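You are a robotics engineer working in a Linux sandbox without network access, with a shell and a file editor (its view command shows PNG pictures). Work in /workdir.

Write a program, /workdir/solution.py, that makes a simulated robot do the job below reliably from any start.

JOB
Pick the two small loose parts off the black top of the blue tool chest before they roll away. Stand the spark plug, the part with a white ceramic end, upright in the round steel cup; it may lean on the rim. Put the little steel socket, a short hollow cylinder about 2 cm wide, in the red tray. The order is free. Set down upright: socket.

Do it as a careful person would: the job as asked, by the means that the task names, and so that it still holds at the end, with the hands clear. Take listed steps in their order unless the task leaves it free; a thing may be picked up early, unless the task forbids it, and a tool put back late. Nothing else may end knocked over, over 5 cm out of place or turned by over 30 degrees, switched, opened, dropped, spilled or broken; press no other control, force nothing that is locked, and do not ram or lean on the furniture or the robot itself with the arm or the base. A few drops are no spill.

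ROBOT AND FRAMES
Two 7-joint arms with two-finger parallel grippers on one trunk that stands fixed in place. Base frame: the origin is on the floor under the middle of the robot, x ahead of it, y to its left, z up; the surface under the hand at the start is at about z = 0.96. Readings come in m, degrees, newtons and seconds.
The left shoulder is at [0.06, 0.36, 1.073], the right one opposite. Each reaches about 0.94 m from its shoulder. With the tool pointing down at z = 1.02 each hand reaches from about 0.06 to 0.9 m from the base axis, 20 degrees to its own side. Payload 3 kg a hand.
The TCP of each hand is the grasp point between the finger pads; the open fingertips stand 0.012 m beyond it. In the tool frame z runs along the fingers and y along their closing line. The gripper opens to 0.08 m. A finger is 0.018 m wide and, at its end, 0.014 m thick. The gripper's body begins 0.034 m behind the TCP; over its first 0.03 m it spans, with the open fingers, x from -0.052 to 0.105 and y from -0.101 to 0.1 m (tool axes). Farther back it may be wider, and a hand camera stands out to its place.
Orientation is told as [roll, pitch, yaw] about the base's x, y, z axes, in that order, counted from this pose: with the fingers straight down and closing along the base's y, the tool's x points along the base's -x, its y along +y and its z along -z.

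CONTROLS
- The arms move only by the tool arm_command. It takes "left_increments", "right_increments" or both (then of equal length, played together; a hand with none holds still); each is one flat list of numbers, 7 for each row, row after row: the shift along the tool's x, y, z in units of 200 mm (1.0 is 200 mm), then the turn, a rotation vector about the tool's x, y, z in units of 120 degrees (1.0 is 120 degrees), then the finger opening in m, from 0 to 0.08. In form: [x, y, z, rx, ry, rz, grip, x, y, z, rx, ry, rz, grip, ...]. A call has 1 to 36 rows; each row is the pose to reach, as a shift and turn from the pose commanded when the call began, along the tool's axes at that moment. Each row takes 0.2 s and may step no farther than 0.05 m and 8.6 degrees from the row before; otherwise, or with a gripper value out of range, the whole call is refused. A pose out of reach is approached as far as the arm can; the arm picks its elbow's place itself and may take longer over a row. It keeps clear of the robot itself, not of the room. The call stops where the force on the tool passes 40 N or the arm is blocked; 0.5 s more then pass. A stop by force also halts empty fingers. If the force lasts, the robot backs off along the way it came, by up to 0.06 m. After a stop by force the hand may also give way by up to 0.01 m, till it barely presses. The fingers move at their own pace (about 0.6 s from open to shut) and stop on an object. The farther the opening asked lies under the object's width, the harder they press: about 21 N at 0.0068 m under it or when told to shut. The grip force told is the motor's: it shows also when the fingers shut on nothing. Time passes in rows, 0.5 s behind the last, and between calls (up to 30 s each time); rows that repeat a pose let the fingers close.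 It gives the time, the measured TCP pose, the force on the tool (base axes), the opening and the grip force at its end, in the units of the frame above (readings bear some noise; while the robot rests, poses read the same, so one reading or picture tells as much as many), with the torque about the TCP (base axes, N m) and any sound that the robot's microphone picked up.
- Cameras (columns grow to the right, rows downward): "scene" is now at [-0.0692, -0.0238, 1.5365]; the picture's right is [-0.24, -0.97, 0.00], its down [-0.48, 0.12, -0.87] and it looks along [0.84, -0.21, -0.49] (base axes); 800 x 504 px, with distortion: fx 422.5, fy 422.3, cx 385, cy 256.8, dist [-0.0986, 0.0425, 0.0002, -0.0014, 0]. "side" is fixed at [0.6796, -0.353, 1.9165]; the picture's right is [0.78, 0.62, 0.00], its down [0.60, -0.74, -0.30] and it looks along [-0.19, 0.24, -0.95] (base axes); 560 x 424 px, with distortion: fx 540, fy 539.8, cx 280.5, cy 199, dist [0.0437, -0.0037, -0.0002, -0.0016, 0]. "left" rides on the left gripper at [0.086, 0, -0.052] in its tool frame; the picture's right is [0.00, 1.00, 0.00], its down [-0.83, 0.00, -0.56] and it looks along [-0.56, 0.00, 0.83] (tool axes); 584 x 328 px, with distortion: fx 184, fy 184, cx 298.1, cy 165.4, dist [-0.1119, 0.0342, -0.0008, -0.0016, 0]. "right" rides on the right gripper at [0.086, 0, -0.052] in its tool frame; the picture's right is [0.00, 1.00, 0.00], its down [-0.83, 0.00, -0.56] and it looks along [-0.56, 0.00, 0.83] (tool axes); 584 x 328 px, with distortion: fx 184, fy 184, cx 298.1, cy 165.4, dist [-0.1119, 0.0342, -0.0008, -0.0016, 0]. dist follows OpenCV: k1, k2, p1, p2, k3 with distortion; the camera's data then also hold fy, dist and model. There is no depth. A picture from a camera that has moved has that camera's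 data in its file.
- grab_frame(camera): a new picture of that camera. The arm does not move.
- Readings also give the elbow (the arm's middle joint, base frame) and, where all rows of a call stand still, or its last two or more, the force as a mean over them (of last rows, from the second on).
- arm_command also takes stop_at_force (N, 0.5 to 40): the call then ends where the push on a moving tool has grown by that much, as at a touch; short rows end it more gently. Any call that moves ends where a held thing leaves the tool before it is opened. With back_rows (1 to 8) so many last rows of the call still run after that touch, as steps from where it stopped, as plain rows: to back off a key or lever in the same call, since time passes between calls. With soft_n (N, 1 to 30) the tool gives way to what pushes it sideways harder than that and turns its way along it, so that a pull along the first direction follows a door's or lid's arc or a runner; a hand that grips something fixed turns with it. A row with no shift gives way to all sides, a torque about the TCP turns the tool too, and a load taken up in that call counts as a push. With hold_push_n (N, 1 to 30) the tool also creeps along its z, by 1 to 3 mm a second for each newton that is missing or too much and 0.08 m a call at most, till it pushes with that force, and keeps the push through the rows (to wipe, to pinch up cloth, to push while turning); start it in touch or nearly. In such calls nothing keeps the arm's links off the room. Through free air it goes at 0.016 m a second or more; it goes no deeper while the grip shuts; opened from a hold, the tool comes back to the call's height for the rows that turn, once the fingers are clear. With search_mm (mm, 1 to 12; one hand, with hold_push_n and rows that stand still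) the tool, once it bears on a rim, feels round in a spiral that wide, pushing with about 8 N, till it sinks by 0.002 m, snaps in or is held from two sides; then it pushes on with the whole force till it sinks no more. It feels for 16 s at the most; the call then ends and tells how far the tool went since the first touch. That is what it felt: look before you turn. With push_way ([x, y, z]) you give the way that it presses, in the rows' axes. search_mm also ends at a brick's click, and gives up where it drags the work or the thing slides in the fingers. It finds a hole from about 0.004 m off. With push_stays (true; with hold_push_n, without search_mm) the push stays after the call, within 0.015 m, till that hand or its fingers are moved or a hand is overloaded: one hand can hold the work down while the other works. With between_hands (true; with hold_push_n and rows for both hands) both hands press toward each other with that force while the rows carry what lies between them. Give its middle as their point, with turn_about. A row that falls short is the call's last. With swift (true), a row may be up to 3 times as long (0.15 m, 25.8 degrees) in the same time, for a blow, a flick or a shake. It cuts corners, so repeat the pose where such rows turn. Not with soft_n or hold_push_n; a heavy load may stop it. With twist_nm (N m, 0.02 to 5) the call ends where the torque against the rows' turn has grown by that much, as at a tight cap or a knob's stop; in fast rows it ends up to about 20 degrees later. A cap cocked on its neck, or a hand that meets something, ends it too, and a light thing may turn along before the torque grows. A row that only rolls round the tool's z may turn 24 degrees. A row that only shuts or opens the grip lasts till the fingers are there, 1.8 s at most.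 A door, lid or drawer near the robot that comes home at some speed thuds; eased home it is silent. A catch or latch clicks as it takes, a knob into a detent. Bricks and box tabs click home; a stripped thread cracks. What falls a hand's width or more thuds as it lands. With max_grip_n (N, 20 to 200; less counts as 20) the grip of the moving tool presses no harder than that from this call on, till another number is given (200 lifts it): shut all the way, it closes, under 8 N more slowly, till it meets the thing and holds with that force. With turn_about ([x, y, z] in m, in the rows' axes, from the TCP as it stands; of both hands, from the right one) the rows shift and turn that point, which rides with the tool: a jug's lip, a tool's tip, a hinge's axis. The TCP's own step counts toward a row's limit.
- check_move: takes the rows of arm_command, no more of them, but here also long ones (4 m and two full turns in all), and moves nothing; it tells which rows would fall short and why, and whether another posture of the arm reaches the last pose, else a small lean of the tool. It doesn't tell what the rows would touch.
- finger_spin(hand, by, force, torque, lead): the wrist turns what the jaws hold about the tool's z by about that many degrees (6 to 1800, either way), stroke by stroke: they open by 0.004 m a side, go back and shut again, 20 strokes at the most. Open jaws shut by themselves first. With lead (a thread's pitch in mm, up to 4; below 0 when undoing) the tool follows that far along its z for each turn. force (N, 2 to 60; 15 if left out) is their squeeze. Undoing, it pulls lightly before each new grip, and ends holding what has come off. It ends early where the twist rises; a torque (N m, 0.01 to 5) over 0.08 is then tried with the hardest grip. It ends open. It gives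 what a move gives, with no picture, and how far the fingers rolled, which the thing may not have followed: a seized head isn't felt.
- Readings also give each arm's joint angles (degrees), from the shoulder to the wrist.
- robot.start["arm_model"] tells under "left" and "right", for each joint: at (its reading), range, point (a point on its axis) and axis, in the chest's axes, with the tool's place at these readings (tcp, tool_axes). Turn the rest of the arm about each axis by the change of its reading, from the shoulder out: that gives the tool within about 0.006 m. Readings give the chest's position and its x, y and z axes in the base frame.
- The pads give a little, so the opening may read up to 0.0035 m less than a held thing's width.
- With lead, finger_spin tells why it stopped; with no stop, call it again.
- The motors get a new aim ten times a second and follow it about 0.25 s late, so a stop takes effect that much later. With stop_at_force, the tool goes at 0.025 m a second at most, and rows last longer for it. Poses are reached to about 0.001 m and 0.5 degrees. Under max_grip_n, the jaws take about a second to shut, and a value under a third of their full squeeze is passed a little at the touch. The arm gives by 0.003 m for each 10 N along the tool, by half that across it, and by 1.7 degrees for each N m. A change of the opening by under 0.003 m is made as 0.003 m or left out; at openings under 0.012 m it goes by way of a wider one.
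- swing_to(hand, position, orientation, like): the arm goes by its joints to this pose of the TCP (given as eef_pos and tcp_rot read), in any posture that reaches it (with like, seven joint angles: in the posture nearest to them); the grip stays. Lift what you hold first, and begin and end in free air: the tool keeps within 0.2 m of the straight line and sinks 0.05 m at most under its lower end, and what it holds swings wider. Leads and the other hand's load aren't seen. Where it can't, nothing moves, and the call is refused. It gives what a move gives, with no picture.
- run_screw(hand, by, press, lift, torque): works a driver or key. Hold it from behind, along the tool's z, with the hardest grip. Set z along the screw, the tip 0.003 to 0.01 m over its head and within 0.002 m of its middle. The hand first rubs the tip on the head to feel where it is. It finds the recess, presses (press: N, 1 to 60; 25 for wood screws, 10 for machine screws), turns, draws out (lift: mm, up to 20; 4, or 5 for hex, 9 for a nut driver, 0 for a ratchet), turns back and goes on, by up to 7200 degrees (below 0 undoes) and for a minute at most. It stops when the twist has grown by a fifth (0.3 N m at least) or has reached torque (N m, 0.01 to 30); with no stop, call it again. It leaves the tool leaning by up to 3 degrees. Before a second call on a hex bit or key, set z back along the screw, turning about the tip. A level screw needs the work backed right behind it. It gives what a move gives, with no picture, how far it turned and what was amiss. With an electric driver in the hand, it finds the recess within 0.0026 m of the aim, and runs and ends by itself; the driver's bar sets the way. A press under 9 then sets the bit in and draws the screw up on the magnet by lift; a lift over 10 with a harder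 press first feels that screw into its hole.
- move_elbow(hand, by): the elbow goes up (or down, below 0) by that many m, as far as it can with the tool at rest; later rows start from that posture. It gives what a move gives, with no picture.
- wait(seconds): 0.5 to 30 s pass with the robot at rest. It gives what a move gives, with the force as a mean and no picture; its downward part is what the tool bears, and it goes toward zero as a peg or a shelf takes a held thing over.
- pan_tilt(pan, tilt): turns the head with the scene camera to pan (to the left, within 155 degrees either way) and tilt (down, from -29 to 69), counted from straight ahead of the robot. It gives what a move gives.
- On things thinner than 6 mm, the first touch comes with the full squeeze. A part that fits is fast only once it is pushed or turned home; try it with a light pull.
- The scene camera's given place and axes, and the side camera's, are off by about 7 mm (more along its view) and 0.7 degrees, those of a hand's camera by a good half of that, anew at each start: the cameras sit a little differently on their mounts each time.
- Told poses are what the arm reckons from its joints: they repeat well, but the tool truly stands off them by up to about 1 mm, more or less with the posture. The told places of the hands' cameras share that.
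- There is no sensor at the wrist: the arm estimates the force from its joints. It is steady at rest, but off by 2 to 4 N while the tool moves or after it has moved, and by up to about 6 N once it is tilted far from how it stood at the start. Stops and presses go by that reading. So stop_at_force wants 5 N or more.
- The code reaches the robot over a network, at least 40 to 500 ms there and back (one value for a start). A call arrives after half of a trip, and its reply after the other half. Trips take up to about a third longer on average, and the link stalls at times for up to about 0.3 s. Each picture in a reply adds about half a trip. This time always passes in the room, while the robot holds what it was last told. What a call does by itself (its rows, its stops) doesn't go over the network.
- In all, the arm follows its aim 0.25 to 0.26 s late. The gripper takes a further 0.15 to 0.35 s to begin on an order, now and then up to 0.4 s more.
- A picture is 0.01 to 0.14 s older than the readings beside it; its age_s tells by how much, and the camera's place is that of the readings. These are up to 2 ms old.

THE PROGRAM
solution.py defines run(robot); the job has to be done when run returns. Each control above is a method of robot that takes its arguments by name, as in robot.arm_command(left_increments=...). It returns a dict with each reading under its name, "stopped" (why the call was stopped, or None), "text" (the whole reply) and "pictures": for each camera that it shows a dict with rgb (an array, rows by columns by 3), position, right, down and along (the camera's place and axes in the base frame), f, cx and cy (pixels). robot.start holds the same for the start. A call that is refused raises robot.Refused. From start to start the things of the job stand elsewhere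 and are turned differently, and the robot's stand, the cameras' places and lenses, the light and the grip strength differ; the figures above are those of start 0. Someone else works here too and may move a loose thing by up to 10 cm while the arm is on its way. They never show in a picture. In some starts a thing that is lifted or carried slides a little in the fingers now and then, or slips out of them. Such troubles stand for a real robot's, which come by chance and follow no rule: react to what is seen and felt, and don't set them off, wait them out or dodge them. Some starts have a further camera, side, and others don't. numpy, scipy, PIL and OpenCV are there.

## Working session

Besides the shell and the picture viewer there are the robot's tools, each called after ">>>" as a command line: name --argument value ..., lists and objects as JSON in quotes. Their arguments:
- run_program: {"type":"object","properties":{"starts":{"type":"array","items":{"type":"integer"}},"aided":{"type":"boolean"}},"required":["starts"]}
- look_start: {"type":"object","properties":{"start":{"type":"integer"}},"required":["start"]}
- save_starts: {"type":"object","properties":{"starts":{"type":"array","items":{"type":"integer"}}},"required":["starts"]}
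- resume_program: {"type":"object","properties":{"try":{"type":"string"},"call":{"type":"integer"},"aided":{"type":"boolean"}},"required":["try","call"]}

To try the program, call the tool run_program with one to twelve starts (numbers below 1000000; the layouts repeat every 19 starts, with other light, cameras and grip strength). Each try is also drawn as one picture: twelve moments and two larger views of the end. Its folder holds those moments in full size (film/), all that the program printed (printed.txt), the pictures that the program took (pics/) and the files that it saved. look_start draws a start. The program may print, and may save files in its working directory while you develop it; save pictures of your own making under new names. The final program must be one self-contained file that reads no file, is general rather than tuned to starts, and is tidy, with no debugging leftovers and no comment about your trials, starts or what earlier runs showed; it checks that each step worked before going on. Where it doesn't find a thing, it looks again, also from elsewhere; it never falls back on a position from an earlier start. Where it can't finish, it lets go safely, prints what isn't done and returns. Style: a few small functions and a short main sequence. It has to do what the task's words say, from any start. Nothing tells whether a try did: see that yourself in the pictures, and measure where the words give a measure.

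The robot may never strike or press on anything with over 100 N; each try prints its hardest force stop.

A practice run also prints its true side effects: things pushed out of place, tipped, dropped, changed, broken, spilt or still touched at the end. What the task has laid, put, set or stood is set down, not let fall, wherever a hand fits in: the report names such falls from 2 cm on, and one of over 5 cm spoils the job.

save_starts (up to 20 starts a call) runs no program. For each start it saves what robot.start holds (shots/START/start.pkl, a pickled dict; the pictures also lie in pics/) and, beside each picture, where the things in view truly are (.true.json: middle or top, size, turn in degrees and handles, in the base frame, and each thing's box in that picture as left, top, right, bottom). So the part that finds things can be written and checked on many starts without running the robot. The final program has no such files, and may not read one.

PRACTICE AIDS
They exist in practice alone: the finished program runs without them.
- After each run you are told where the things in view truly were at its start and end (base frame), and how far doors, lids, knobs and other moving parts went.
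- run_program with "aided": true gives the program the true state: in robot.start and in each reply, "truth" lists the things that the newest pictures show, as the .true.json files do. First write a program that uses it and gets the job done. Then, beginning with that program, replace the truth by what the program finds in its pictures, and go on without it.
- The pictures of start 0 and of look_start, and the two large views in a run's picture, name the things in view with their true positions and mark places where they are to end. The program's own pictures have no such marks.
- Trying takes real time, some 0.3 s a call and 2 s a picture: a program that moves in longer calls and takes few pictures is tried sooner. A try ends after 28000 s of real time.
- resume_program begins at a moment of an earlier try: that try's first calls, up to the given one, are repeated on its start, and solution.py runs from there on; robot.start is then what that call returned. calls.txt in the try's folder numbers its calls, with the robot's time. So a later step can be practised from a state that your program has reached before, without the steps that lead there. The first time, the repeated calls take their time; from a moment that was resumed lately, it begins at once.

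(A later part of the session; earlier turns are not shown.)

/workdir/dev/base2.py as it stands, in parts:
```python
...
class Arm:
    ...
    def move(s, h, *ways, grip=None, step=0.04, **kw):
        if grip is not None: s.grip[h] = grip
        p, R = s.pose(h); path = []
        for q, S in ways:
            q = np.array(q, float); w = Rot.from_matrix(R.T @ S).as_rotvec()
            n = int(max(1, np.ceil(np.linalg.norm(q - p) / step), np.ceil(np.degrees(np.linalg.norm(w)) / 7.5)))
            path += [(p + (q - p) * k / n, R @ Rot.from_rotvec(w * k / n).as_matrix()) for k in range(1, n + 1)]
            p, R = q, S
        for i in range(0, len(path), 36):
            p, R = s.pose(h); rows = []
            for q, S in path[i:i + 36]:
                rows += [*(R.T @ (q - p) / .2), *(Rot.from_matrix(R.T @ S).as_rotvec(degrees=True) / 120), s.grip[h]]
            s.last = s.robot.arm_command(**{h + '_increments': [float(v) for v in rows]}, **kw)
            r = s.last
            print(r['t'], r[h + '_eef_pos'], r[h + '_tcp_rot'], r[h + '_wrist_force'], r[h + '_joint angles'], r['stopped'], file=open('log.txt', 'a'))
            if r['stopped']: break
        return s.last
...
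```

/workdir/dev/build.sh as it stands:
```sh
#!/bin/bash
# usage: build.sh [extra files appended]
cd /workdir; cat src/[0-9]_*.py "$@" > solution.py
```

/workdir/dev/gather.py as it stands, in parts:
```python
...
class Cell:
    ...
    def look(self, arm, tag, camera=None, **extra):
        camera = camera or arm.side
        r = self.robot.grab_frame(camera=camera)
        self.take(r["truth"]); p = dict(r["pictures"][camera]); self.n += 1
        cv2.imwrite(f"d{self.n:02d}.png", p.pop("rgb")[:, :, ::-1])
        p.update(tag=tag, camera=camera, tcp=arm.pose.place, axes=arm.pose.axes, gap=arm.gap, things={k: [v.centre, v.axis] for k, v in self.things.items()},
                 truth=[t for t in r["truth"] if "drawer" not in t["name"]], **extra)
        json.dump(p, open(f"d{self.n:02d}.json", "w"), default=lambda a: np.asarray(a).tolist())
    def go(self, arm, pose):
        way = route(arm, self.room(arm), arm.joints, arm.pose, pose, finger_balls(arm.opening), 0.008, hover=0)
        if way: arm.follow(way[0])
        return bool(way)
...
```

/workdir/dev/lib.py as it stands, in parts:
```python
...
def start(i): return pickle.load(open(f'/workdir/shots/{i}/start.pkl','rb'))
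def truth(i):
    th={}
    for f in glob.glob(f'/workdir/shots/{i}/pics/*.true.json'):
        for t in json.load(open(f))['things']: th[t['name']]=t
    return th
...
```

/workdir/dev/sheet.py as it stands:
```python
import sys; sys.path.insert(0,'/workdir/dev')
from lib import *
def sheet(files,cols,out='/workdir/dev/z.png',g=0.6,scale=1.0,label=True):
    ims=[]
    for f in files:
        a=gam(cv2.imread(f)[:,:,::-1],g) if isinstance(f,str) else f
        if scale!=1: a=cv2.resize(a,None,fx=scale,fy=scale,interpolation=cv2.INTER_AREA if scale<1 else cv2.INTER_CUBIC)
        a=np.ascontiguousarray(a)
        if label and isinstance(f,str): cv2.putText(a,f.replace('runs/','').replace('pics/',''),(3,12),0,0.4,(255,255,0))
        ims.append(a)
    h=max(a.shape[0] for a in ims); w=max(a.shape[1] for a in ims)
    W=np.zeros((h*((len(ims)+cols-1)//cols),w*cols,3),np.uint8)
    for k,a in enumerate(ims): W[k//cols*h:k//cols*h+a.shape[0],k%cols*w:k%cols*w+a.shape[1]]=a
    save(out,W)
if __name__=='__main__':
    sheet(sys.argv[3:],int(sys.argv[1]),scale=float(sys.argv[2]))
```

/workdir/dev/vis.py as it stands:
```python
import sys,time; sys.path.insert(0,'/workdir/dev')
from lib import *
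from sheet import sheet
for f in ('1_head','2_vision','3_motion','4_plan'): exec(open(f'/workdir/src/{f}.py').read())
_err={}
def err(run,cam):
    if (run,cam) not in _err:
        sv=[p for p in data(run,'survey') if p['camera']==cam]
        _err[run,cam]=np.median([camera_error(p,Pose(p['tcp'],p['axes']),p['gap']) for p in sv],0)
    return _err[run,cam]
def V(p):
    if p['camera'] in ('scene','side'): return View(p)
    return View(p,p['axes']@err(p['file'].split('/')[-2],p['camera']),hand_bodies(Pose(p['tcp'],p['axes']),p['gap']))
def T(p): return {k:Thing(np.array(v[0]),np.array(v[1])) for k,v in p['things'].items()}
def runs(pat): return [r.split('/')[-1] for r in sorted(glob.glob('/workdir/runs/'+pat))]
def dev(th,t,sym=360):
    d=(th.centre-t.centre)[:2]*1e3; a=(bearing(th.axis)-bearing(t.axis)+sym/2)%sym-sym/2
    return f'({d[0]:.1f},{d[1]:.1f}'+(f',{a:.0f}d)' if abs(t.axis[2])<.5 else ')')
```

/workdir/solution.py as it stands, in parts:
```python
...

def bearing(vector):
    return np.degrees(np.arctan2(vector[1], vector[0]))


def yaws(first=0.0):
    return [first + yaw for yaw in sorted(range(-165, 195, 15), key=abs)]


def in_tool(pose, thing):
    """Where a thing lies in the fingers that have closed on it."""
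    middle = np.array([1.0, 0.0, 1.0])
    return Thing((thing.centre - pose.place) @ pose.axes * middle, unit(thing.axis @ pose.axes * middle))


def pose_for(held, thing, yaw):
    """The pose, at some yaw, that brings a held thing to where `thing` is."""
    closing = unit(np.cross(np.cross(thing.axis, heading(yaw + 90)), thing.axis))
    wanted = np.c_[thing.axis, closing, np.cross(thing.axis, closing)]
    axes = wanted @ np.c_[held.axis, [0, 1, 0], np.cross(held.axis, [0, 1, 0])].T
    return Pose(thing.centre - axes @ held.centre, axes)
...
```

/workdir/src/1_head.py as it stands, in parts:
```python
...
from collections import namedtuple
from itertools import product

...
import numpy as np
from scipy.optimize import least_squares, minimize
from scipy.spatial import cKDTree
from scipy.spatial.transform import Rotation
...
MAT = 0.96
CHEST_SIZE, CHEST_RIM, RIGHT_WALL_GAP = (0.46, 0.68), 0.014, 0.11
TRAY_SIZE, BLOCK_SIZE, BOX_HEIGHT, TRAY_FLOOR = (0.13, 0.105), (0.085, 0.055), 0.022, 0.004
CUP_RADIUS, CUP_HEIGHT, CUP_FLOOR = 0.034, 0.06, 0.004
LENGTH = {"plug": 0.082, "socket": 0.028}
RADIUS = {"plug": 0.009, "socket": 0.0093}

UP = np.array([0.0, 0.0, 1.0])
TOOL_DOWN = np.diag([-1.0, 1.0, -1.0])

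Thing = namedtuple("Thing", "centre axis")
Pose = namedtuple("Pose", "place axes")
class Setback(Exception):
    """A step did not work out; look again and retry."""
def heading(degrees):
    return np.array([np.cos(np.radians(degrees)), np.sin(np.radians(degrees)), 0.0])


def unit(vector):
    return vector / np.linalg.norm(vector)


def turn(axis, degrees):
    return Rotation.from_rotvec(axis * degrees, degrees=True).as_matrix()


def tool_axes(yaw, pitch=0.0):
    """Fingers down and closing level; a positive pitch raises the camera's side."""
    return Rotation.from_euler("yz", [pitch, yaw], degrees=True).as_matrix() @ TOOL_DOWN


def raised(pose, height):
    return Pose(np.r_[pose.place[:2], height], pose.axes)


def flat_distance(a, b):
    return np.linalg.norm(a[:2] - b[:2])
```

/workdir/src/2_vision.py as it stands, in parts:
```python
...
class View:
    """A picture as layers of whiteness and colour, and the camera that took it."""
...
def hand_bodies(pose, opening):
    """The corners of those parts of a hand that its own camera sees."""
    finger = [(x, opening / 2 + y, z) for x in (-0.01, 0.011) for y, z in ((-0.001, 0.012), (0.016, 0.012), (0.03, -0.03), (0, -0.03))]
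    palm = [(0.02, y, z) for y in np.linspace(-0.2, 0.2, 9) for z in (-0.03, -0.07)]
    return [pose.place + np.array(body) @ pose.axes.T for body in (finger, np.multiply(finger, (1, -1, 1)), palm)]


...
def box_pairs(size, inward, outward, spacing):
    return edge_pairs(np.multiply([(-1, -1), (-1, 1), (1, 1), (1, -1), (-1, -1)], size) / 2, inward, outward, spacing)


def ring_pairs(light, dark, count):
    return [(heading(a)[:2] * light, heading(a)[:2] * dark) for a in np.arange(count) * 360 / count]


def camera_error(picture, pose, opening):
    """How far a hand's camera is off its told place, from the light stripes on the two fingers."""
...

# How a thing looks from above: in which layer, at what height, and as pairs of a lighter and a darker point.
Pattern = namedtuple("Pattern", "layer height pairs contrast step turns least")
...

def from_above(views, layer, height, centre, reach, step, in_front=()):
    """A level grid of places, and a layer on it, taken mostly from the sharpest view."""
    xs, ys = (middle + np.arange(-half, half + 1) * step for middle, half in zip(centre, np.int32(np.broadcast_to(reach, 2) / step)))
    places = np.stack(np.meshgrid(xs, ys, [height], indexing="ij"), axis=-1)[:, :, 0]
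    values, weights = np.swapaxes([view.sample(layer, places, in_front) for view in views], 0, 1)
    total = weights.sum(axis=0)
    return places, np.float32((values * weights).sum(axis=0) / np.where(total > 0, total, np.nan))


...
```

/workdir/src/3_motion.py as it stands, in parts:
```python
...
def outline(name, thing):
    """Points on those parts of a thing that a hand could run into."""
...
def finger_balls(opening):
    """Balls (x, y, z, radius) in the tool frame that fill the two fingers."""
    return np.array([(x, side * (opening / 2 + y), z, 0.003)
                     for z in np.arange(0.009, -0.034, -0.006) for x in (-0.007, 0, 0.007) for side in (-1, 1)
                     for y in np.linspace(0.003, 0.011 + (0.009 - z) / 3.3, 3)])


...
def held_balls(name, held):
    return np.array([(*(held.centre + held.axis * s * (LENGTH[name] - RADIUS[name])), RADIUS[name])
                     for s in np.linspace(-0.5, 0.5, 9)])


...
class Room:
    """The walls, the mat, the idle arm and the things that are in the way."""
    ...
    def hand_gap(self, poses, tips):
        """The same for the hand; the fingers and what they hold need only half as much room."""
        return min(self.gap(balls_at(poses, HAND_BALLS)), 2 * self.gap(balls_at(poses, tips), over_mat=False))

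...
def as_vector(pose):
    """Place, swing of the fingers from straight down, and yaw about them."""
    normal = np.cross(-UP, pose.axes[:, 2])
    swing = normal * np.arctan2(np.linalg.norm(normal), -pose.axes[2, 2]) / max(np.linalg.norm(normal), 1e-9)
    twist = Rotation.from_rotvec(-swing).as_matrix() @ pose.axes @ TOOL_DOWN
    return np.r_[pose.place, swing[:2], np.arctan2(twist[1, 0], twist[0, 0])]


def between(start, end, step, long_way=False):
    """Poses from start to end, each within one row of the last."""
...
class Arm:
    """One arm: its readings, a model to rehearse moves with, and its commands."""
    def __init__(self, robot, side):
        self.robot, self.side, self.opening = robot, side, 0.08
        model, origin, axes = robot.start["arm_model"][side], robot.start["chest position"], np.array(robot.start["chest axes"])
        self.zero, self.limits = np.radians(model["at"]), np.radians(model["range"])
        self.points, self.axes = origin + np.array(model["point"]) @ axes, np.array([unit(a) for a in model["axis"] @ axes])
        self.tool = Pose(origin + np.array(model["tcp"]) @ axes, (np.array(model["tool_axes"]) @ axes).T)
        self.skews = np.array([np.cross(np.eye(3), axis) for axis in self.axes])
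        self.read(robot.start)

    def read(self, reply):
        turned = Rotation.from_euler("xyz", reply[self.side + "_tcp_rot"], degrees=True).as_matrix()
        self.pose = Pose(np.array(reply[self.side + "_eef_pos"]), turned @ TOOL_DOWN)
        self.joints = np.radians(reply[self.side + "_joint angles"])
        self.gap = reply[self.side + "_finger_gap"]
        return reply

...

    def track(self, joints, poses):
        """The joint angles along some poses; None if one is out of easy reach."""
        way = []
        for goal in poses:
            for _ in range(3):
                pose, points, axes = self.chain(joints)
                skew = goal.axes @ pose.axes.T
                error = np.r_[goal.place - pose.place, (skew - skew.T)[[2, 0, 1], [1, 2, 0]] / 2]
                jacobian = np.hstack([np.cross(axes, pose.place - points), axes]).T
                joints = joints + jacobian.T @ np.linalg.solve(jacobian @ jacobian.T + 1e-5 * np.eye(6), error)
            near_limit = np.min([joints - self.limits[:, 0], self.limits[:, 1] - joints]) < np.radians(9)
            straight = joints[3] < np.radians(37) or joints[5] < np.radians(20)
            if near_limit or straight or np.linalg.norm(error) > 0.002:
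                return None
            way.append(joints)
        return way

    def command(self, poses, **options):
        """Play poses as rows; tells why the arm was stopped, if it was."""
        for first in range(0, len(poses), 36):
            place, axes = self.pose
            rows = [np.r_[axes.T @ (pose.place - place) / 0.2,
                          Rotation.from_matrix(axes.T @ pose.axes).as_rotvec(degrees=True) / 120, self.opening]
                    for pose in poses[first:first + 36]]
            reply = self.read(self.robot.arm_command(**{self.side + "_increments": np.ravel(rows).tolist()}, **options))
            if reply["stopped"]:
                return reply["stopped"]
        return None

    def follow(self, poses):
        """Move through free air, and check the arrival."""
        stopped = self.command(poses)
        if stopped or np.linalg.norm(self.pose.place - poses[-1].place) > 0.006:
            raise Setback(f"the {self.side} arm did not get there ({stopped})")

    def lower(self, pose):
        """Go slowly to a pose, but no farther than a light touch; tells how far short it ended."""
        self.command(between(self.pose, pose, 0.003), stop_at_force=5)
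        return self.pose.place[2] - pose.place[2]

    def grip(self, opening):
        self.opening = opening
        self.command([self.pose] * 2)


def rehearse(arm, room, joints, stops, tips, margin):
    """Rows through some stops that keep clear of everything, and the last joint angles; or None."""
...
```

View /workdir/dev/z.png

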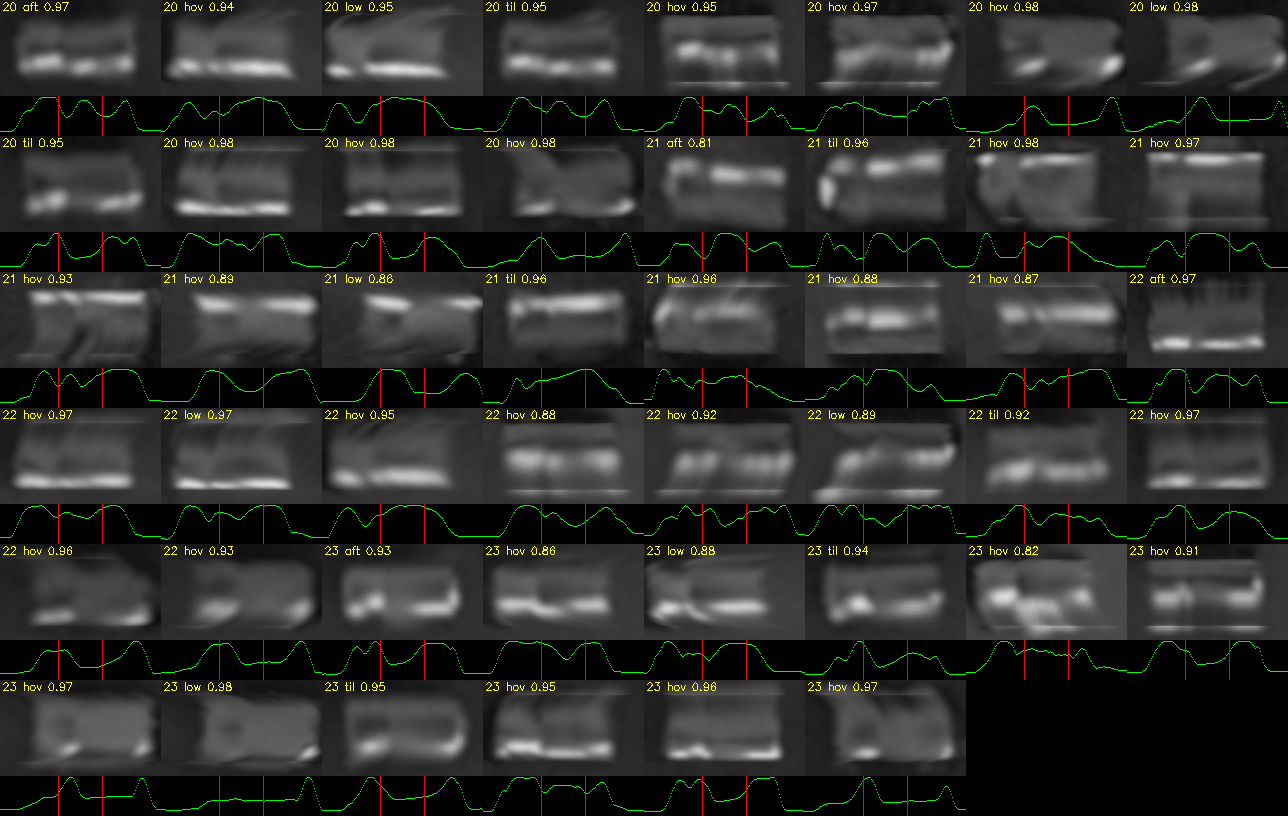

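```bash
cd /workdir
cp src/4_plan.py old/4_plan_v1.py && cat > src/4_plan.py <<'E'


# ---------------------------------------------------------------- planning

HOVER, REACH_OPENING, MARGINS = 0.075, 0.044, (0.012, 0.005)
YAWS = sorted(range(-165, 195, 15), key=abs)


def grasps(name, thing, to_stand):
    """Ways to take a thing, the best first. To stand a lying one up, the hand leans over its top end."""
    reach = LENGTH[name] / 2 - min(0.014, LENGTH[name] / 4)
    if not lying(thing):
        pitches = (0, -10, -20, 10, -30) if standing(thing) else (-25, -30, -20)
        return [Pose(thing.centre + UP * reach, tool_axes(yaw, pitch)) for pitch in pitches for yaw in YAWS]
    if to_stand:
        ways = [(0, pitch, reach, 0) for pitch in (45, 40, 35, 30, 25)]
    else:
        ways = [(flip + skew, pitch, along * reach, 0) for skew in (0, 25, -25) for pitch in (0, -15, 15, -25)
                for along in (0.4, -0.9, 0.9) for flip in (0, 180)]
        if name == "socket":
            ways += [(yaw, pitch, 0, aside) for aside in (0, 0.006, -0.006) for pitch in (0, -15, 15) for yaw in (90, -90)]
    poses = []
    for yaw, pitch, along, aside in ways:
        axes = tool_axes(bearing(thing.axis) + yaw, pitch)
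        height = 0.002 + 0.012 * abs(axes[2, 2]) + 0.009 * abs(axes[2, 0]) - RADIUS[name]
        poses.append(Pose(thing.centre + thing.axis * along + np.cross(UP, thing.axis) * aside + UP * height, axes))
    return poses


def in_tool(pose, thing):
    """Where a thing lies in the fingers once they have closed on it."""
    middle, axis = np.array([1.0, 0.0, 1.0]), thing.axis @ pose.axes
    return Thing((thing.centre - pose.place) @ pose.axes * middle, unit(axis * (middle if abs(axis[1]) < 0.7 else 1 - middle)))


def resting_poses(name, held, spots):
    """Poses that rest a held thing on one of some spots, at most so aslant that it settles as wanted."""
    def slant(pitch):
        return round(abs(np.degrees(np.arccos(np.clip((tool_axes(0, pitch) @ held.axis)[2], -1, 1)) - np.arccos(spots[0].axis[2]))))

    for pitch in sorted(range(-55, 50, 5), key=lambda pitch: (slant(pitch), abs(pitch))):
        if slant(pitch) <= MOST_SLANT[name]:
            axis = tool_axes(0, pitch) @ held.axis
            height = LENGTH[name] / 2 * abs(axis[2]) + RADIUS[name] * np.linalg.norm(axis[:2])
            for spot in spots:
                for yaw in YAWS if standing(spot) else [bearing(spot.axis) - bearing(axis)]:
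                    yield Pose(spot.centre + UP * height - tool_axes(yaw, pitch) @ held.centre, tool_axes(yaw, pitch))


def home_spots(things, name):
    """Where on the floor of the cup or the tray a part is to stand."""
    holder = things[HOME[name]]
    return [Thing(np.r_[(holder.centre + holder.axis * shift)[:2], MAT + FLOOR], UP)
            for shift in ((0,) if name == "plug" else (0, 0.025, -0.025))]


def free_spots(things, name):
    """Spots on the mat, well away from the other things, to stand or lay a part on; the nearest first."""
    chest, thing = things["chest"], things[name]
    others = cKDTree(np.vstack([outline(n, t) for n, t in things.items() if n != name])[:, :2])
    grid = [np.r_[(chest.centre + chest.axis * x + np.cross(UP, chest.axis) * y)[:2], MAT]
            for x in np.arange(-0.16, 0.11, 0.04) for y in np.arange(-0.24, 0.25, 0.04)]
    axes = [UP] if standing(thing) else [heading(yaw) for yaw in (0, 45, -45, 90, -90)]
    spots = [Thing(place, axis) for place in grid for axis in axes if others.query(place[:2])[0] > 0.045 + LENGTH[name] / 2]
    return sorted(spots, key=lambda spot: flat_distance(spot.centre, thing.centre) - 0.03 * spot.axis @ thing.axis)


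def resting_on(name, spot):
    return Thing(spot.centre + UP * (RADIUS[name] if lying(spot) else LENGTH[name] / 2), spot.axis)


def route(arm, room, joints, start, goal, tips, margin, hover=HOVER):
    """Rows up, across and to `hover` over a goal, and the joint angles at the goal; or None."""
    if room.hand_gap([goal], tips) < margin:
        return None
    over = raised(goal, hover)
    leaving = min(margin, room.hand_gap([start], tips) - 0.002)
    for extra in (0.0, 0.04, 0.08):
        lifted = raised(start, max(0, MAT + 0.09 + extra - start.place[2]))
        up = rehearse(arm, room, joints, [start, lifted], tips, leaving)
        if not up:
            return None
        across = rehearse(arm, room, up[1], [lifted, raised(over, extra), over], tips, margin)
        down = across and rehearse(arm, room, across[1], [over, goal], tips, margin)
        if down:
            return up[0] + across[0], down[1]
    return None


def plan_drop(arm, room, joints, start, name, held, spots, margins=MARGINS):
    """The first resting pose that a held thing can be brought to, and the rows to just over it; or None."""
    tips = np.vstack([finger_balls(grip_width(name, held) + 0.008), held_balls(name, held)])
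    for margin in margins:
        for goal in resting_poses(name, held, spots):
            way = route(arm, room, joints, start, goal, tips, margin)
            if way:
                return goal, way[0]
    return None


def plan_pick(arms, things, name, spots, margins=MARGINS):
    """An arm, a grasp and the rows to just over it, from which one of the spots can be reached; or None."""
    tips = finger_balls(REACH_OPENING)
    nearest = sorted(arms, key=lambda arm: flat_distance(arm.points[0], things[name].centre))
    for margin, (arm, idle) in product(margins, (nearest, nearest[::-1])):
        room, failures = Room(things, idle, ignore=name), 0
        for grasp in grasps(name, things[name], standing(spots[0])):
            way = failures < 5 and route(arm, room, arm.joints, arm.pose, grasp, tips, margin)
            if way and plan_drop(arm, room, way[1], grasp, name, in_tool(grasp, things[name]), spots, [margin]):
                return arm, grasp, way[0]
            failures += bool(way)
    return None


def plan_move(arms, things, name):
    """A pick that leads home, or else a pick and a spot on the mat from which the way home is open."""
    homes = home_spots(things, name)
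    pick = plan_pick(arms, things, name, homes)
    if pick:
        return pick, None
    stopovers = (spot for spot in free_spots(things, name)[:120]
                 if plan_pick(arms, {**things, name: resting_on(name, spot)}, name, homes, MARGINS[:1]))
    for spot in islice(stopovers, 8):
        pick = plan_pick(arms, things, name, [spot])
        if pick:
            return pick, spot
    raise Setback(f"there is no safe way to take the {name}")
E
python3 - <<'E'
import re
p='/workdir/src/1_head.py'; s=open(p).read()
s=s.replace("from itertools import product","from itertools import islice, product").replace("from scipy.optimize import least_squares, minimize\n","")
s=s.replace("""TRAY_SIZE, BLOCK_SIZE, BOX_HEIGHT, TRAY_FLOOR = (0.13, 0.105), (0.085, 0.055), 0.022, 0.004
CUP_RADIUS, CUP_HEIGHT, CUP_FLOOR = 0.034, 0.06, 0.004
""","""TRAY_SIZE, BLOCK_SIZE, BOX_HEIGHT = (0.13, 0.105), (0.085, 0.055), 0.022
CUP_RADIUS, CUP_HEIGHT, FLOOR = 0.034, 0.06, 0.004
""")
s=s.replace("""RADIUS = {"plug": 0.009, "socket": 0.0093}
""","""RADIUS = {"plug": 0.009, "socket": 0.0093}
MOST_SLANT = {"plug": 15, "socket": 20}
HOME = {"socket": "tray", "plug": "cup"}
""")
s=s.replace("""def raised(pose, height):
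    return Pose(np.r_[pose.place[:2], height], pose.axes)
""","""def bearing(vector):
    return np.degrees(np.arctan2(vector[1], vector[0]))


def raised(pose, by):
    return Pose(pose.place + UP * by, pose.axes)


def standing(thing):
    return thing.axis[2] > 0.7


def lying(thing):
    return abs(thing.axis[2]) < 0.7


def grip_width(name, held):
    return LENGTH[name] if abs(held.axis[1]) > 0.7 else 2 * RADIUS[name] if name == "socket" else 0.012
""")
open(p,'w').write(s)
p='/workdir/src/3_motion.py'; s=open(p).read()
s=s.replace('''        """The joint angles along some poses; None if one is out of easy reach."""
        way = []
''','''        """The joint angles along some poses; None if one is out of easy reach."""
        way, least = [], min(0, self.slack(joints) - 1)
''')
s=s.replace('''            near_limit = np.min([joints - self.limits[:, 0], self.limits[:, 1] - joints]) < np.radians(9)
            straight = joints[3] < np.radians(37) or joints[5] < np.radians(20)
            if near_limit or straight or np.linalg.norm(error) > 0.002:
''','''            if self.slack(joints) < least or np.linalg.norm(error) > 0.002:
''')
s=s.replace('''    def track(self, joints, poses):''','''    def slack(self, joints):
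        """Degrees to spare before a joint nears its limit, or the elbow or wrist gets too straight."""
        to_limit = np.degrees(np.min([joints - self.limits[:, 0], self.limits[:, 1] - joints]))
        return min(to_limit - 9, np.degrees(joints[3]) - 37, np.degrees(joints[5]) - 20)

    def track(self, joints, poses):''')
s=s.replace('''        self.robot, self.side, self.opening = robot, side, 0.08
''','''        self.robot, self.side, self.opening, self.camera_errors = robot, side, 0.08, []
        self.holds, self.held = None, None
''')
s=s.replace('''            if reply["stopped"]:
                return reply["stopped"]
        return None
''','''            if self.holds and self.gap < grip_width(self.holds, self.held) - 0.007:
                lost, self.holds = self.holds, None
                raise Setback(f"the {lost} is not in the fingers")
            if reply["stopped"]:
                return reply["stopped"]
        return None
''')
s=s.replace('''    def command(self, poses, **options):''','''    def tips(self):
        """Balls in the tool frame that fill the fingers and what they hold."""
        if self.holds:
            return np.vstack([finger_balls(self.gap), held_balls(self.holds, self.held)])
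        return finger_balls(self.opening)

    def carried(self, pose):
        return Thing(pose.place + pose.axes @ self.held.centre, pose.axes @ self.held.axis)

    def command(self, poses, **options):''')
open(p,'w').write(s)

p='/workdir/src/2_vision.py'; s=open(p).read()
i=s.index('# How a thing looks from above'); j=s.index('def from_above')
s=s[:i]+'''def plug_pairs():
    """The plug's thread, body and ceramic against the mat, and the ceramic against the metal at both its ends."""
    flanks = [(s, 0.0025, 0.0105) for s in (-0.032, -0.023)] + [(s, 0.004, 0.014) for s in (-0.014, -0.006)]
    flanks += [(s, 0.003, 0.0105) for s in np.linspace(0.002, 0.031, 7)]
    return ([((s, side * light), (s, side * dark)) for s, light, dark in flanks for side in (-1, 1)]
            + [pair for t in (-0.003, 0, 0.003) for pair in (((0.031, t), (0.038, 2 * t)), ((0.002, t), (-0.005, t)))])


# How a thing looks from above: pairs of a stronger and a weaker point in one layer at one height, their usual
# contrast, the steps and turns to search in, and the least share of the pairs that has to fit.
Pattern = namedtuple("Pattern", "layer height pairs contrast step turns least")
PATTERNS = {
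    "chest": Pattern("blue", 0.012, box_pairs(CHEST_SIZE, 0.004, 0.006, 0.03) + box_pairs(CHEST_SIZE, 0.004, -0.03, 0.06),
                     0.3, 0.004, range(-15, 16, 3), 0.35),
    "tray": Pattern("red", 0.014, box_pairs(TRAY_SIZE, 0.008, 0.01, 0.012), 0.3, 0.003, range(0, 180, 10), 0.65),
    "block": Pattern("brown", 0.014, box_pairs(BLOCK_SIZE, 0.008, 0.01, 0.012), 0.3, 0.003, range(0, 180, 10), 0.65),
    "cup": Pattern("white", CUP_HEIGHT, ring_pairs(0.034, 0.0385, 32) + ring_pairs(0.034, 0.03, 16), 0.4, 0.0015, [0], 0.5),
    "lying plug": Pattern("white", 0.009, plug_pairs(), 1.0, 0.002, range(0, 360, 10), 0.6),
    "standing plug": Pattern("white", 0.06, ring_pairs(0.003, 0.011, 16), 1.0, 0.002, [0], 0.5),
    "lying socket": Pattern("white", 0.016, box_pairs((0.027, 0.017), 0.003, 0.004, 0.004), 0.6, 0.002, range(0, 180, 15), 0.8),
    "standing socket": Pattern("white", 0.028, ring_pairs(0.008, 0.0118, 16) + ring_pairs(0.008, 0.003, 8), 0.4, 0.001, [0], 0.65),
}


'''+s[j:]
s+='''

def lies_in(holder, things, place):
    """Whether a place is over the floor of the tray or the cup."""
    if holder not in things:
        return False
    offset, axis = place - things[holder].centre, things[holder].axis
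    if holder == "cup":
        return np.linalg.norm(offset[:2]) < CUP_RADIUS
    return abs(offset @ axis) < TRAY_SIZE[0] / 2 and abs(offset @ np.cross(UP, axis)) < TRAY_SIZE[1] / 2


def locate(views, things, name, centre, reach):
    """A thing as it is seen near a place; None if it isn't seen there."""
    if name not in HOME:
        score, thing = find(views, name, centre, reach)
        return thing if score > PATTERNS[name].least else None
    sightings = []
    for way in ("lying", "standing"):
        look = f"{way} {name}"
        ignored = ("cup", "plug") if name == "socket" else ("cup",) if way == "lying" else ()
        in_front = [outline(n, things[n]) for n in ignored if n in things and np.max(reach) > 0.02]
        score, thing = find(views, look, centre, reach, MAT, in_front)
        floor = MAT + FLOOR * (lies_in("tray", things, thing.centre) or lies_in("cup", things, thing.centre))
        if floor > MAT:
            score, thing = find(views, look, thing.centre, 0.008, floor, in_front)
        spot = Thing(np.r_[thing.centre[:2], floor], UP if way == "standing" else thing.axis)
        sightings.append(((score - PATTERNS[look].least) / (1 - PATTERNS[look].least), resting_on(name, spot)))
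    score, thing = max(sightings, key=lambda sighting: sighting[0])
    return thing if score > 0 else None
'''
open(p,'w').write(s)
E
cat > src/5_job.py <<'E'


# ---------------------------------------------------------------- the job

class Cell:
    """The two arms, and what is known of the things on the chest."""

    def __init__(self, robot):
        self.robot, self.arms, self.things = robot, [Arm(robot, "left"), Arm(robot, "right")], {}

    def room(self, arm, ignore=None):
        return Room(self.things, self.arms[arm is self.arms[0]], ignore or arm.holds)

    def move(self, arm, poses):
        """Go to the first of some poses that can be reached safely; tells whether there was one."""
        room = self.room(arm)
        for margin, pose in product(MARGINS, poses):
            way = route(arm, room, arm.joints, arm.pose, pose, arm.tips(), margin, hover=0)
            if way:
                arm.follow(way[0])
                return True
        return False

    def park(self, arm):
        """Take a hand up and out of the way, and bring its elbow back to the top."""
        side = 1 if arm.side == "left" else -1
        rests = [Pose(np.array([x, side * y, 1.28]), tool_axes(yaw)) for yaw in (0, 60, -60) for x, y in ((0.45, 0.39), (0.52, 0.36), (0.58, 0.3))]
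        if self.move(arm, rests) and abs(arm.joints[2]) > np.radians(10) and not arm.holds:
            arm.read(self.robot.swing_to(hand=arm.side, position=rests[0].place.tolist(), orientation=[0, 0, 0], like=[0, -29, 0, 116, 0, 92, 0]))

    def shoot(self, arm):
        return self.robot.grab_frame(camera=arm.side)["pictures"][arm.side], arm.pose

    def view(self, arm, picture, pose):
        in_front = hand_bodies(pose, arm.gap) + ([outline(arm.holds, arm.carried(pose))] if arm.holds else [])
        return View(picture, pose.axes @ np.median(arm.camera_errors or [np.zeros(3)], axis=0), in_front)

    def note(self, name, thing):
        """Keep a sighting. A lying socket's ends look alike, so its top stays where it was thought to be."""
        if name == "socket" and lying(thing):
            before = self.things.get(name)
            top = before.axis if before and lying(before) else heading(0)
            thing = Thing(thing.centre, thing.axis * np.copysign(1, thing.axis @ top))
        self.things[name] = thing

    def done(self, name):
        thing = self.things.get(name)
        return bool(thing) and standing(thing) and lies_in(HOME[name], self.things, thing.centre)


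def find_chest(cell):
    """Find the chest roughly in the first pictures, else by turning the head."""
    pictures = list(cell.robot.start["pictures"].values())
    for pan in (-15, 15, -40, None):
        chest = locate([View(picture) for picture in pictures], {}, "chest", np.array([0.65, -0.1]), 0.3)
        if chest:
            cell.things["chest"] = chest
            return
        if pan is not None:
            cell.robot.pan_tilt(pan=pan, tilt=35)
            pictures = [cell.robot.grab_frame(camera="scene")["pictures"]["scene"]]
    raise Setback("the tool chest is not in sight")


def tour(cell, arm, yaw):
    """Pictures of one half of the chest's top, from a hand that passes over it."""
    chest, shots = cell.things["chest"], []
    if not arm.holds:
        arm.opening = 0.08
    for ahead in (-0.16, -0.04, 0.08):
        place = chest.centre + chest.axis * ahead + np.cross(UP, chest.axis) * (0.16 if arm.side == "left" else -0.16)
        if cell.move(arm, [Pose(np.r_[place[:2], MAT + 0.16] - heading(0) * back, tool_axes(yaw)) for back in (0, 0.04)]):
            shots.append(cell.shoot(arm))
            if not arm.holds and not yaw:
                arm.camera_errors.append(camera_error(*shots[-1], arm.gap))
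    cell.park(arm)
    return [cell.view(arm, *shot) for shot in shots]


def survey(cell):
    """Find everything on the chest anew; what isn't seen is looked for from other sides."""
    if "chest" not in cell.things:
        find_chest(cell)
    for arm in cell.arms[::-1]:
        cell.park(arm)
    wanted = [name for name in ("tray", "block", "cup", "plug", "socket") if all(arm.holds != name for arm in cell.arms)]
    for yaw in (0, 50, -50):
        views = [view for arm in cell.arms for view in tour(cell, arm, yaw)]
        chest = cell.things["chest"] = locate(views, {}, "chest", cell.things["chest"].centre, 0.03) or cell.things["chest"]
        for name in list(wanted):
            thing = locate(views, cell.things, name, chest.centre, np.divide(CHEST_SIZE, 2) - 0.012)
            if thing:
                cell.note(name, thing)
                wanted.remove(name)
        if set(wanted) <= {"block"}:
            return
    for name in wanted:
        cell.things.pop(name, None)


def look_at(cell, arm, name):
    """Look at a thing from where the hand is, and at what stands round it; tells how far things have moved."""
    views, moved = [cell.view(arm, *cell.shoot(arm))], 0.0
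    for other in [n for n in ("tray", "block", "cup") if n in cell.things and n != name] + [name]:
        before = cell.things[other]
        thing = locate(views, cell.things, other, before.centre, 0.012) or locate(views, cell.things, other, before.centre, 0.12)
        if other == name and not thing:
            raise Setback(f"the {name} is not where it was")
        if other == name or (thing and flat_distance(thing.centre, before.centre) > 0.015):
            cell.note(other, thing)
            moved = max(moved, flat_distance(thing.centre, before.centre))
    return moved


def pick_up(cell, name):
    """Take a part; tells with which arm, and where on the mat it has to go first, if anywhere."""
    for _ in range(5):
        (arm, grasp, rows), stopover = plan_move(cell.arms, cell.things, name)
        idle = cell.arms[arm is cell.arms[0]]
        if idle.pose.place[2] < 1.2:
            cell.park(idle)
            continue
        held = in_tool(grasp, cell.things[name])
        arm.opening = REACH_OPENING
        arm.follow(rows)
        before = cell.things[name]
        if look_at(cell, arm, name) > 0.004 or before.axis @ cell.things[name].axis < 0.99:
            continue
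        grasp = Pose(grasp.place + cell.things[name].centre - before.centre, grasp.axes)
        arm.follow(between(arm.pose, raised(grasp, 0.025), 0.015))
        if look_at(cell, arm, name) > 0.006:
            continue
        if arm.lower(grasp) > 0.004:
            raise Setback(f"the fingers met something beside the {name}")
        arm.holds, arm.held = name, held
        arm.grip(0.0)
        return arm, stopover
    raise Setback(f"the {name} does not lie still")


def set_down(cell, arm, stopover):
    """Bring a held part home or to a spot on the mat, lower it till it touches, and let go."""
    name = arm.holds
    for _ in range(4):
        spots = [stopover] if stopover else home_spots(cell.things, name)
        drop = plan_drop(arm, cell.room(arm), arm.joints, arm.pose, name, arm.held, spots)
        if not drop:
            raise Setback(f"there is no safe way to put the {name} down")
        goal, rows = drop
        arm.follow(rows)
        if stopover or look_at(cell, arm, HOME[name]) < 0.005:
            break
    else:
        raise Setback(f"the {HOME[name]} does not stand still")
    if arm.lower(raised(goal, -0.008)) > 0.028:
        raise Setback(f"the {name} met something on the way down")
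    centre, arm.holds = arm.carried(arm.pose).centre, None
    cell.things[name] = resting_on(name, Thing(np.r_[centre[:2], spots[0].centre[2]], spots[0].axis))
    arm.grip(grip_width(name, arm.held) + 0.01)
    arm.follow(between(arm.pose, raised(goal, HOVER), 0.015))
    look_at(cell, arm, name)
    cell.park(arm)


def bring_home(cell, name):
    if name not in cell.things or HOME[name] not in cell.things:
        raise Setback(f"the {name} or the {HOME[name]} is not in sight")
    for _ in range(5):
        holder = [arm for arm in cell.arms if arm.holds == name]
        if not holder and cell.done(name):
            return
        set_down(cell, *((holder[0], None) if holder else pick_up(cell, name)))


def run(robot):
    cell = Cell(robot)
    for _ in range(8):
        try:
            survey(cell)
            if all(cell.done(name) for name in HOME):
                print("The plug stands in the cup and the socket in the tray.")
                return
            for name in HOME:
                bring_home(cell, name)
        except (Setback, robot.Refused) as trouble:
            print("Looking again:", trouble)
    print("Not done")
E
cat > dev/spy.py <<'E'


import json, time, traceback
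STATE = {"truth": {}, "n": 0, "shots": 0, "tag": "", "t": 0}
def log(*a): print(*a, file=open("log.txt", "a"))
def short(a, n=3): return np.round(a, n).tolist()

class Spy:
    def __init__(s, robot, start=None):
        s.r = robot; s.start = start or robot.start; s.Refused = robot.Refused; s.take(s.start)
    def take(s, rep):
        for t in rep.get("truth", []):
            for n in ("plug", "socket", "cup", "tray", "block"):
                if n in t["name"]: STATE["truth"][n] = dict(t, n=STATE["n"])
    def __getattr__(s, name):
        def call(**kw):
            rep = getattr(s.r, name)(**kw); STATE["n"] += 1; s.take(rep)
            with open("spy.txt", "a") as f:
                h = "left" if "left_increments" in kw or kw.get("hand") == "left" else "right"
                if name == "grab_frame":
                    print(STATE["n"], name, kw["camera"], file=f)
                elif "t" in rep:
                    STATE["t"] = rep["t"]; STATE["last"] = rep
                    print(STATE["n"], rep["t"], name, h, len(kw.get(h + "_increments", [])) // 7, rep[h + "_eef_pos"], rep[h + "_tcp_rot"], rep[h + "_wrist_force"], rep[h + "_joint angles"], rep[h + "_finger_gap"], (rep["stopped"] or "")[:90], [(k, v) for k, v in rep.items() if "sound" in k or "hear" in k] or "", file=f)
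            return rep
        return call

def true_thing(n):
    t = STATE["truth"][n]
    return Thing(np.array(t["centre"]), heading(t["yaw"]) if n in ("tray", "block") else turn(heading(t["yaw"]), t["tilt"]) @ UP)

plain_shoot = Cell.shoot
def shoot(self, arm):
    import inspect
    picture, pose = plain_shoot(self, arm); p = dict(picture); p.pop("rgb")
    tag = [f.function for f in inspect.stack()[1:4] if f.function in ("tour", "pick_up", "set_down", "check")]
    p.update(tag=(tag or ["other"])[0], camera=arm.side, tcp=pose.place, axes=pose.axes, gap=arm.gap, err=np.median(arm.camera_errors or [np.zeros(3)], axis=0), holds=arm.holds, held=arm.held, n=STATE["n"],
             things={k: list(true_thing(k)) for k in STATE["truth"]}, belief={k: list(v) for k, v in self.things.items()}, truth=STATE["truth"])
    cv2.imwrite(f"d{STATE['n']:03d}.png", picture["rgb"][:, :, ::-1])
    json.dump(p, open(f"d{STATE['n']:03d}.json", "w"), default=lambda a: np.asarray(a).tolist())
    if arm.holds and STATE["truth"].get(arm.holds, {}).get("n") == STATE["n"]:
        t = true_thing(arm.holds)
        log(f"  {STATE['n']} held {arm.holds} off mm", short(((t.centre - pose.place) @ pose.axes - arm.held.centre) * 1e3, 0), "axis", short(t.axis @ pose.axes, 2), "want", short(arm.held.axis, 2), "gap", arm.gap)
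    return picture, pose
Cell.shoot = shoot

plain_find = find
def find(views, look, centre, reach, *a, **k):
    score, thing = plain_find(views, look, centre, reach, *a, **k); n = look.split()[-1]
    if n in HOME or len(views) > 1 or score > PATTERNS[look].least:
        t = STATE["truth"].get(n)
        print(f"{STATE['n']} {len(views)}v {look} r{np.max(reach):.2f} {score:.2f}", short(thing.centre[:2]), f"{bearing(thing.axis):.0f}", ("err", short((thing.centre - t["centre"])[:2] * 1e3, 1), "tilt", t["tilt"]) if t else "", file=open("find.txt", "a"))
    return score, thing

def traced(f):
    def g(*a, **k):
        t = time.process_time()
        try:
            r = f(*a, **k)
        except Exception as e:
            log(STATE["n"], STATE["t"], f.__name__, "RAISED", repr(e)[:200]); raise
        extra = ""
        if f.__name__ == "plan_move":
            v = as_vector(r[0][1]); extra = f"{a[2]} {r[0][0].side} at {short(r[0][1].place)} yaw {np.degrees(v[5]):.0f} tilt {np.degrees(np.hypot(*v[3:5])):.0f} stopover {r[1] and (short(r[1].centre), short(r[1].axis, 1))}"
        if f.__name__ in ("survey", "set_down"):
            extra = " ".join(f"{n} {short(a[0].things[n].centre)} {short(a[0].things[n].axis, 1)}" + (f" true {STATE['truth'][n]['centre']} tilt {STATE['truth'][n]['tilt']};" if n in STATE["truth"] else "") for n in HOME if n in a[0].things)
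        log(STATE["n"], STATE["t"], f.__name__, extra, f"cpu {time.process_time() - t:.1f}")
        return r
    return g
survey, plan_move, pick_up, set_down = map(traced, (survey, plan_move, pick_up, set_down))

plain_run = run
def run(robot):
    try:
        plain_run(Spy(robot))
    except Exception:
        log(traceback.format_exc()); print("CRASH", traceback.format_exc()[-300:])
E
cat > dev/offline.py <<'E'
from vis import *
class R: pass
def things_of(i):
    t=truth(i); p=np.array(t['spark plug']['centre'])
    return {'chest':Thing(np.r_[p[0],p[1]+.2,MAT],heading(0)),'plug':Thing(p,heading(0)),'cup':Thing(np.array(t['steel cup']['centre']),UP),
      'socket':Thing(np.array(t['three-eighths drive socket']['centre']),UP),'tray':Thing(np.array(t['red tray']['centre']),heading(t['red tray']['yaw'])),'block':Thing(p+[.139,.23,0],heading(90))}
def arms_of(i):
    r=R(); r.start=start(i); arms=[Arm(r,'left'),Arm(r,'right')]
    for a,p in zip(arms,([.45,.39,1.28],[.45,-.39,1.28])):
        g=Pose(np.array(p),tool_axes(0)); a.joints=a.track(np.radians([0,-29,0,116,0,92,0]),[g]*3)[-1]; a.pose=g
    return arms
def desc(p): 
    v=as_vector(p); return f'y{np.degrees(v[5]):.0f} t{np.degrees(np.hypot(*v[3:5])):.0f}'
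def trial(arms,th,name):
    t=time.time()
    try: (arm,g,rows),stop=plan_move(arms,th,name)
    except Setback: return f'{name} NONE {time.time()-t:.1f}s'
    t=time.time()-t; room=Room(th,arms[arm is arms[0]],name); q=arm.track(arm.joints,rows+between(rows[-1],g,.03))[-1]
    d=plan_drop(arm,room,q,g,name,in_tool(g,th[name]),[stop] if stop else home_spots(th,name))
    return f"{name} {arm.side[0]} {desc(g)} gap {room.hand_gap([g],finger_balls(REACH_OPENING)):.3f} -> {'RELAY ' if stop else ''}{desc(d[0])} {t:.1f}s"
if __name__=='__main__':
  for i in range(19):
    th=things_of(i); arms=arms_of(i); out=f'{i} '+trial(arms,th,'socket')
    th['socket']=Thing(th['tray'].centre*[1,1,0]+[0,0,.978],UP)
    print(out,'|',trial(arms,th,'plug'))
E
cd dev && python3 offline.py
```

```text
0 socket r y-75 t0 gap 0.015 -> y0 t0 0.1s | plug r y0 t35 gap 0.012 -> y-30 t55 0.2s
1 socket l y0 t0 gap 0.046 -> y0 t0 0.1s | plug r y25 t0 gap 0.013 -> RELAY y-45 t10 0.5s
2 socket r y-30 t10 gap 0.005 -> y0 t10 0.3s | plug r y0 t35 gap 0.005 -> y60 t55 0.2s
3 socket l y0 t0 gap 0.053 -> y0 t0 0.0s | plug r y0 t35 gap 0.012 -> y90 t55 0.2s
4 socket r y0 t0 gap 0.033 -> y0 t0 0.0s | plug r y0 t35 gap 0.012 -> y90 t55 0.4s
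5 socket r y0 t0 gap 0.036 -> y0 t0 0.1s | plug r y0 t0 gap 0.048 -> RELAY y45 t0 0.8s
6 socket r y120 t0 gap 0.012 -> y0 t0 0.1s | plug r y0 t15 gap 0.015 -> RELAY y-45 t0 0.4s
7 socket r y45 t20 gap 0.013 -> y0 t20 0.1s | plug r y0 t35 gap 0.012 -> y90 t55 0.3s
8 socket r y-15 t0 gap 0.014 -> y0 t0 0.0s | plug r y0 t35 gap 0.012 -> y90 t55 0.6s
9 socket r y0 t0 gap 0.037 -> y0 t0 0.1s | plug r y0 t35 gap 0.012 -> y75 t55 0.2s
10 socket r y0 t0 gap 0.033 -> y0 t0 0.1s | plug r y0 t35 gap 0.012 -> y-30 t55 0.1s
11 socket r y0 t0 gap 0.033 -> y0 t0 0.1s | plug r y0 t35 gap 0.012 -> y90 t55 0.4s
12 socket r y0 t0 gap 0.036 -> y0 t0 0.1s | plug r y0 t0 gap 0.048 -> RELAY y45 t0 1.2s
13 socket l y0 t0 gap 0.041 -> y0 t0 0.0s | plug r y25 t0 gap 0.027 -> RELAY y-45 t10 0.3s
14 socket r y0 t0 gap 0.045 -> y0 t0 0.1s | plug r y0 t35 gap 0.012 -> y-30 t55 0.1s
15 socket l y0 t0 gap 0.012 -> y0 t0 0.1s | plug r y0 t35 gap 0.012 -> y90 t55 0.4s
16 socket r y0 t0 gap 0.055 -> y0 t0 0.0s | plug r y0 t0 gap 0.048 -> RELAY y45 t0 0.7s
17 socket r y0 t0 gap 0.055 -> y15 t5 4.3s | plug r y0 t0 gap 0.010 -> RELAY y-45 t15 2.4s
18 socket l y0 t0 gap 0.035 -> y0 t0 0.0s | plug r y0 t15 gap 0.034 -> RELAY y-45 t0 2.2s
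```

```bash
cd /workdir
dev/build.sh dev/spy.py && python3 -c "import solution"
```

```text
(no output)
```

>>> run_program --starts '[4,5,27]' --aided true

```text
start 4: the program ran to its end; ended at 344 s after 183 calls; force stops 0; side effects: none; picture: runs/010_start4/film.png
truly, at the start (base frame, m): spark plug middle [0.669, -0.3, 0.969], turned 90.0 degrees; steel cup middle [0.619, -0.182, 0.99], turned 55.0 degrees; three-eighths drive socket middle [0.509, -0.241, 0.974], turned 39.0 degrees; red tray middle [0.646, 0.145, 0.971], turned -144.0 degrees; sanding block middle [0.808, -0.07, 0.971], turned 90.0 degrees; top tool chest drawer middle [0.569, -0.1, 0.872], slid to 0.0 (shut 0.0, open 0.375)
truly, at the end (base frame, m): spark plug middle [0.617, -0.185, 1.005], turned 155.0 degrees; steel cup middle [0.619, -0.182, 0.99], turned 55.0 degrees; three-eighths drive socket middle [0.656, 0.145, 0.978], turned 40.0 degrees; red tray middle [0.646, 0.145, 0.971], turned -144.0 degrees
truly, parts that move: top tool chest drawer slides from 0 (shut) to 375 (open) mm: 0 at the start, 0 to 0 on the way, 0 at the end; second tool chest drawer slides from 0 (shut) to 375 (open) mm: 0 at the start, 0 to 0 on the way, 0 at the end; third tool chest drawer slides from 0 (shut) to 375 (open) mm: 0 at the start, 0 to 0 on the way, 0 at the end; fourth tool chest drawer slides from 0 (shut) to 375 (open) mm: 0 at the start, 0 to 0 on the way, 0 at the end
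Looking again: there is no safe way to take the socket
Looking again: the left arm did not get there (None)
Looking again: the plug does not lie still
Looking again: the plug does not lie still
Looking again: the socket is not where it was
The plug stands in the cup and the socket in the tray.

start 5: the program ran to its end; ended at 500 s after 163 calls; force stops 0; side effects: none; picture: runs/010_start5/film.png
truly, at the start (base frame, m): spark plug middle [0.719, -0.3, 0.969], turned 90.0 degrees; steel cup middle [0.882, -0.178, 0.99], turned 65.0 degrees; three-eighths drive socket middle [0.763, -0.204, 0.974], turned -9.0 degrees; red tray middle [0.7, 0.06, 0.971], turned 86.0 degrees
truly, at the end (base frame, m): spark plug middle [0.719, -0.3, 0.969], turned 90.0 degrees; steel cup middle [0.882, -0.178, 0.99], turned 65.0 degrees; three-eighths drive socket middle [0.702, 0.062, 0.978], turned -6.0 degrees; red tray middle [0.7, 0.06, 0.971], turned 86.0 degrees
truly, parts that move: top tool chest drawer slides from 0 (shut) to 375 (open) mm: 0 at the start, 0 to 0 on the way, 0 at the end; second tool chest drawer slides from 0 (shut) to 375 (open) mm: 0 at the start, 0 to 0 on the way, 0 at the end; third tool chest drawer slides from 0 (shut) to 375 (open) mm: 0 at the start, 0 to 0 on the way, 0 at the end; fourth tool chest drawer slides from 0 (shut) to 375 (open) mm: 0 at the start, 0 to 0 on the way, 0 at the end
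Looking again: there is no safe way to take the plug
Looking again: there is no safe way to take the plug
Looking again: there is no safe way to take the plug
Looking again: the plug does not lie still
Looking again: there is no safe way to take the plug
Looking again: there is no safe way to take the plug
Looking again: the plug does not lie still
Looking again: there is no safe way to take the plug
Not done

start 27: the program ran to its end; ended at 404 s after 261 calls; force stops 0; side effects: none; picture: runs/010_start27/film.png
truly, at the start (base frame, m): spark plug middle [0.619, -0.3, 0.969], turned 90.0 degrees; steel cup middle [0.434, -0.15, 0.99], turned 51.0 degrees; three-eighths drive socket middle [0.519, -0.117, 0.974], turned -108.0 degrees; red tray middle [0.694, 0.05, 0.971], turned -172.0 degrees; sanding block middle [0.758, -0.07, 0.971], turned 90.0 degrees
truly, at the end (base frame, m): spark plug middle [0.619, -0.3, 0.969], turned 90.0 degrees; steel cup middle [0.434, -0.15, 0.99], turned 51.0 degrees; three-eighths drive socket middle [0.691, 0.048, 0.978], turned -93.0 degrees; red tray middle [0.694, 0.05, 0.971], turned -172.0 degrees; top tool chest drawer middle [0.519, -0.1, 0.872], slid to 0.0 (shut 0.0, open 0.375); sanding block middle [0.758, -0.07, 0.971], turned 90.0 degrees; second tool chest drawer middle [0.519, -0.1, 0.779], slid to 0.0 (shut 0.0, open 0.375)
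truly, parts that move: top tool chest drawer slides from 0 (shut) to 375 (open) mm: 0 at the start, 0 to 0 on the way, 0 at the end; second tool chest drawer slides from 0 (shut) to 375 (open) mm: 0 at the start, 0 to 0 on the way, 0 at the end; third tool chest drawer slides from 0 (shut) to 375 (open) mm: 0 at the start, 0 to 0 on the way, 0 at the end; fourth tool chest drawer slides from 0 (shut) to 375 (open) mm: 0 at the start, 0 to 0 on the way, 0 at the end
Looking again: the plug does not lie still
Looking again: the plug does not lie still
Looking again: the plug does not lie still
Looking again: the plug does not lie still
Looking again: the plug does not lie still
Looking again: the plug does not lie still
Looking again: the plug does not lie still
Looking again: the plug does not lie still
Not done
```

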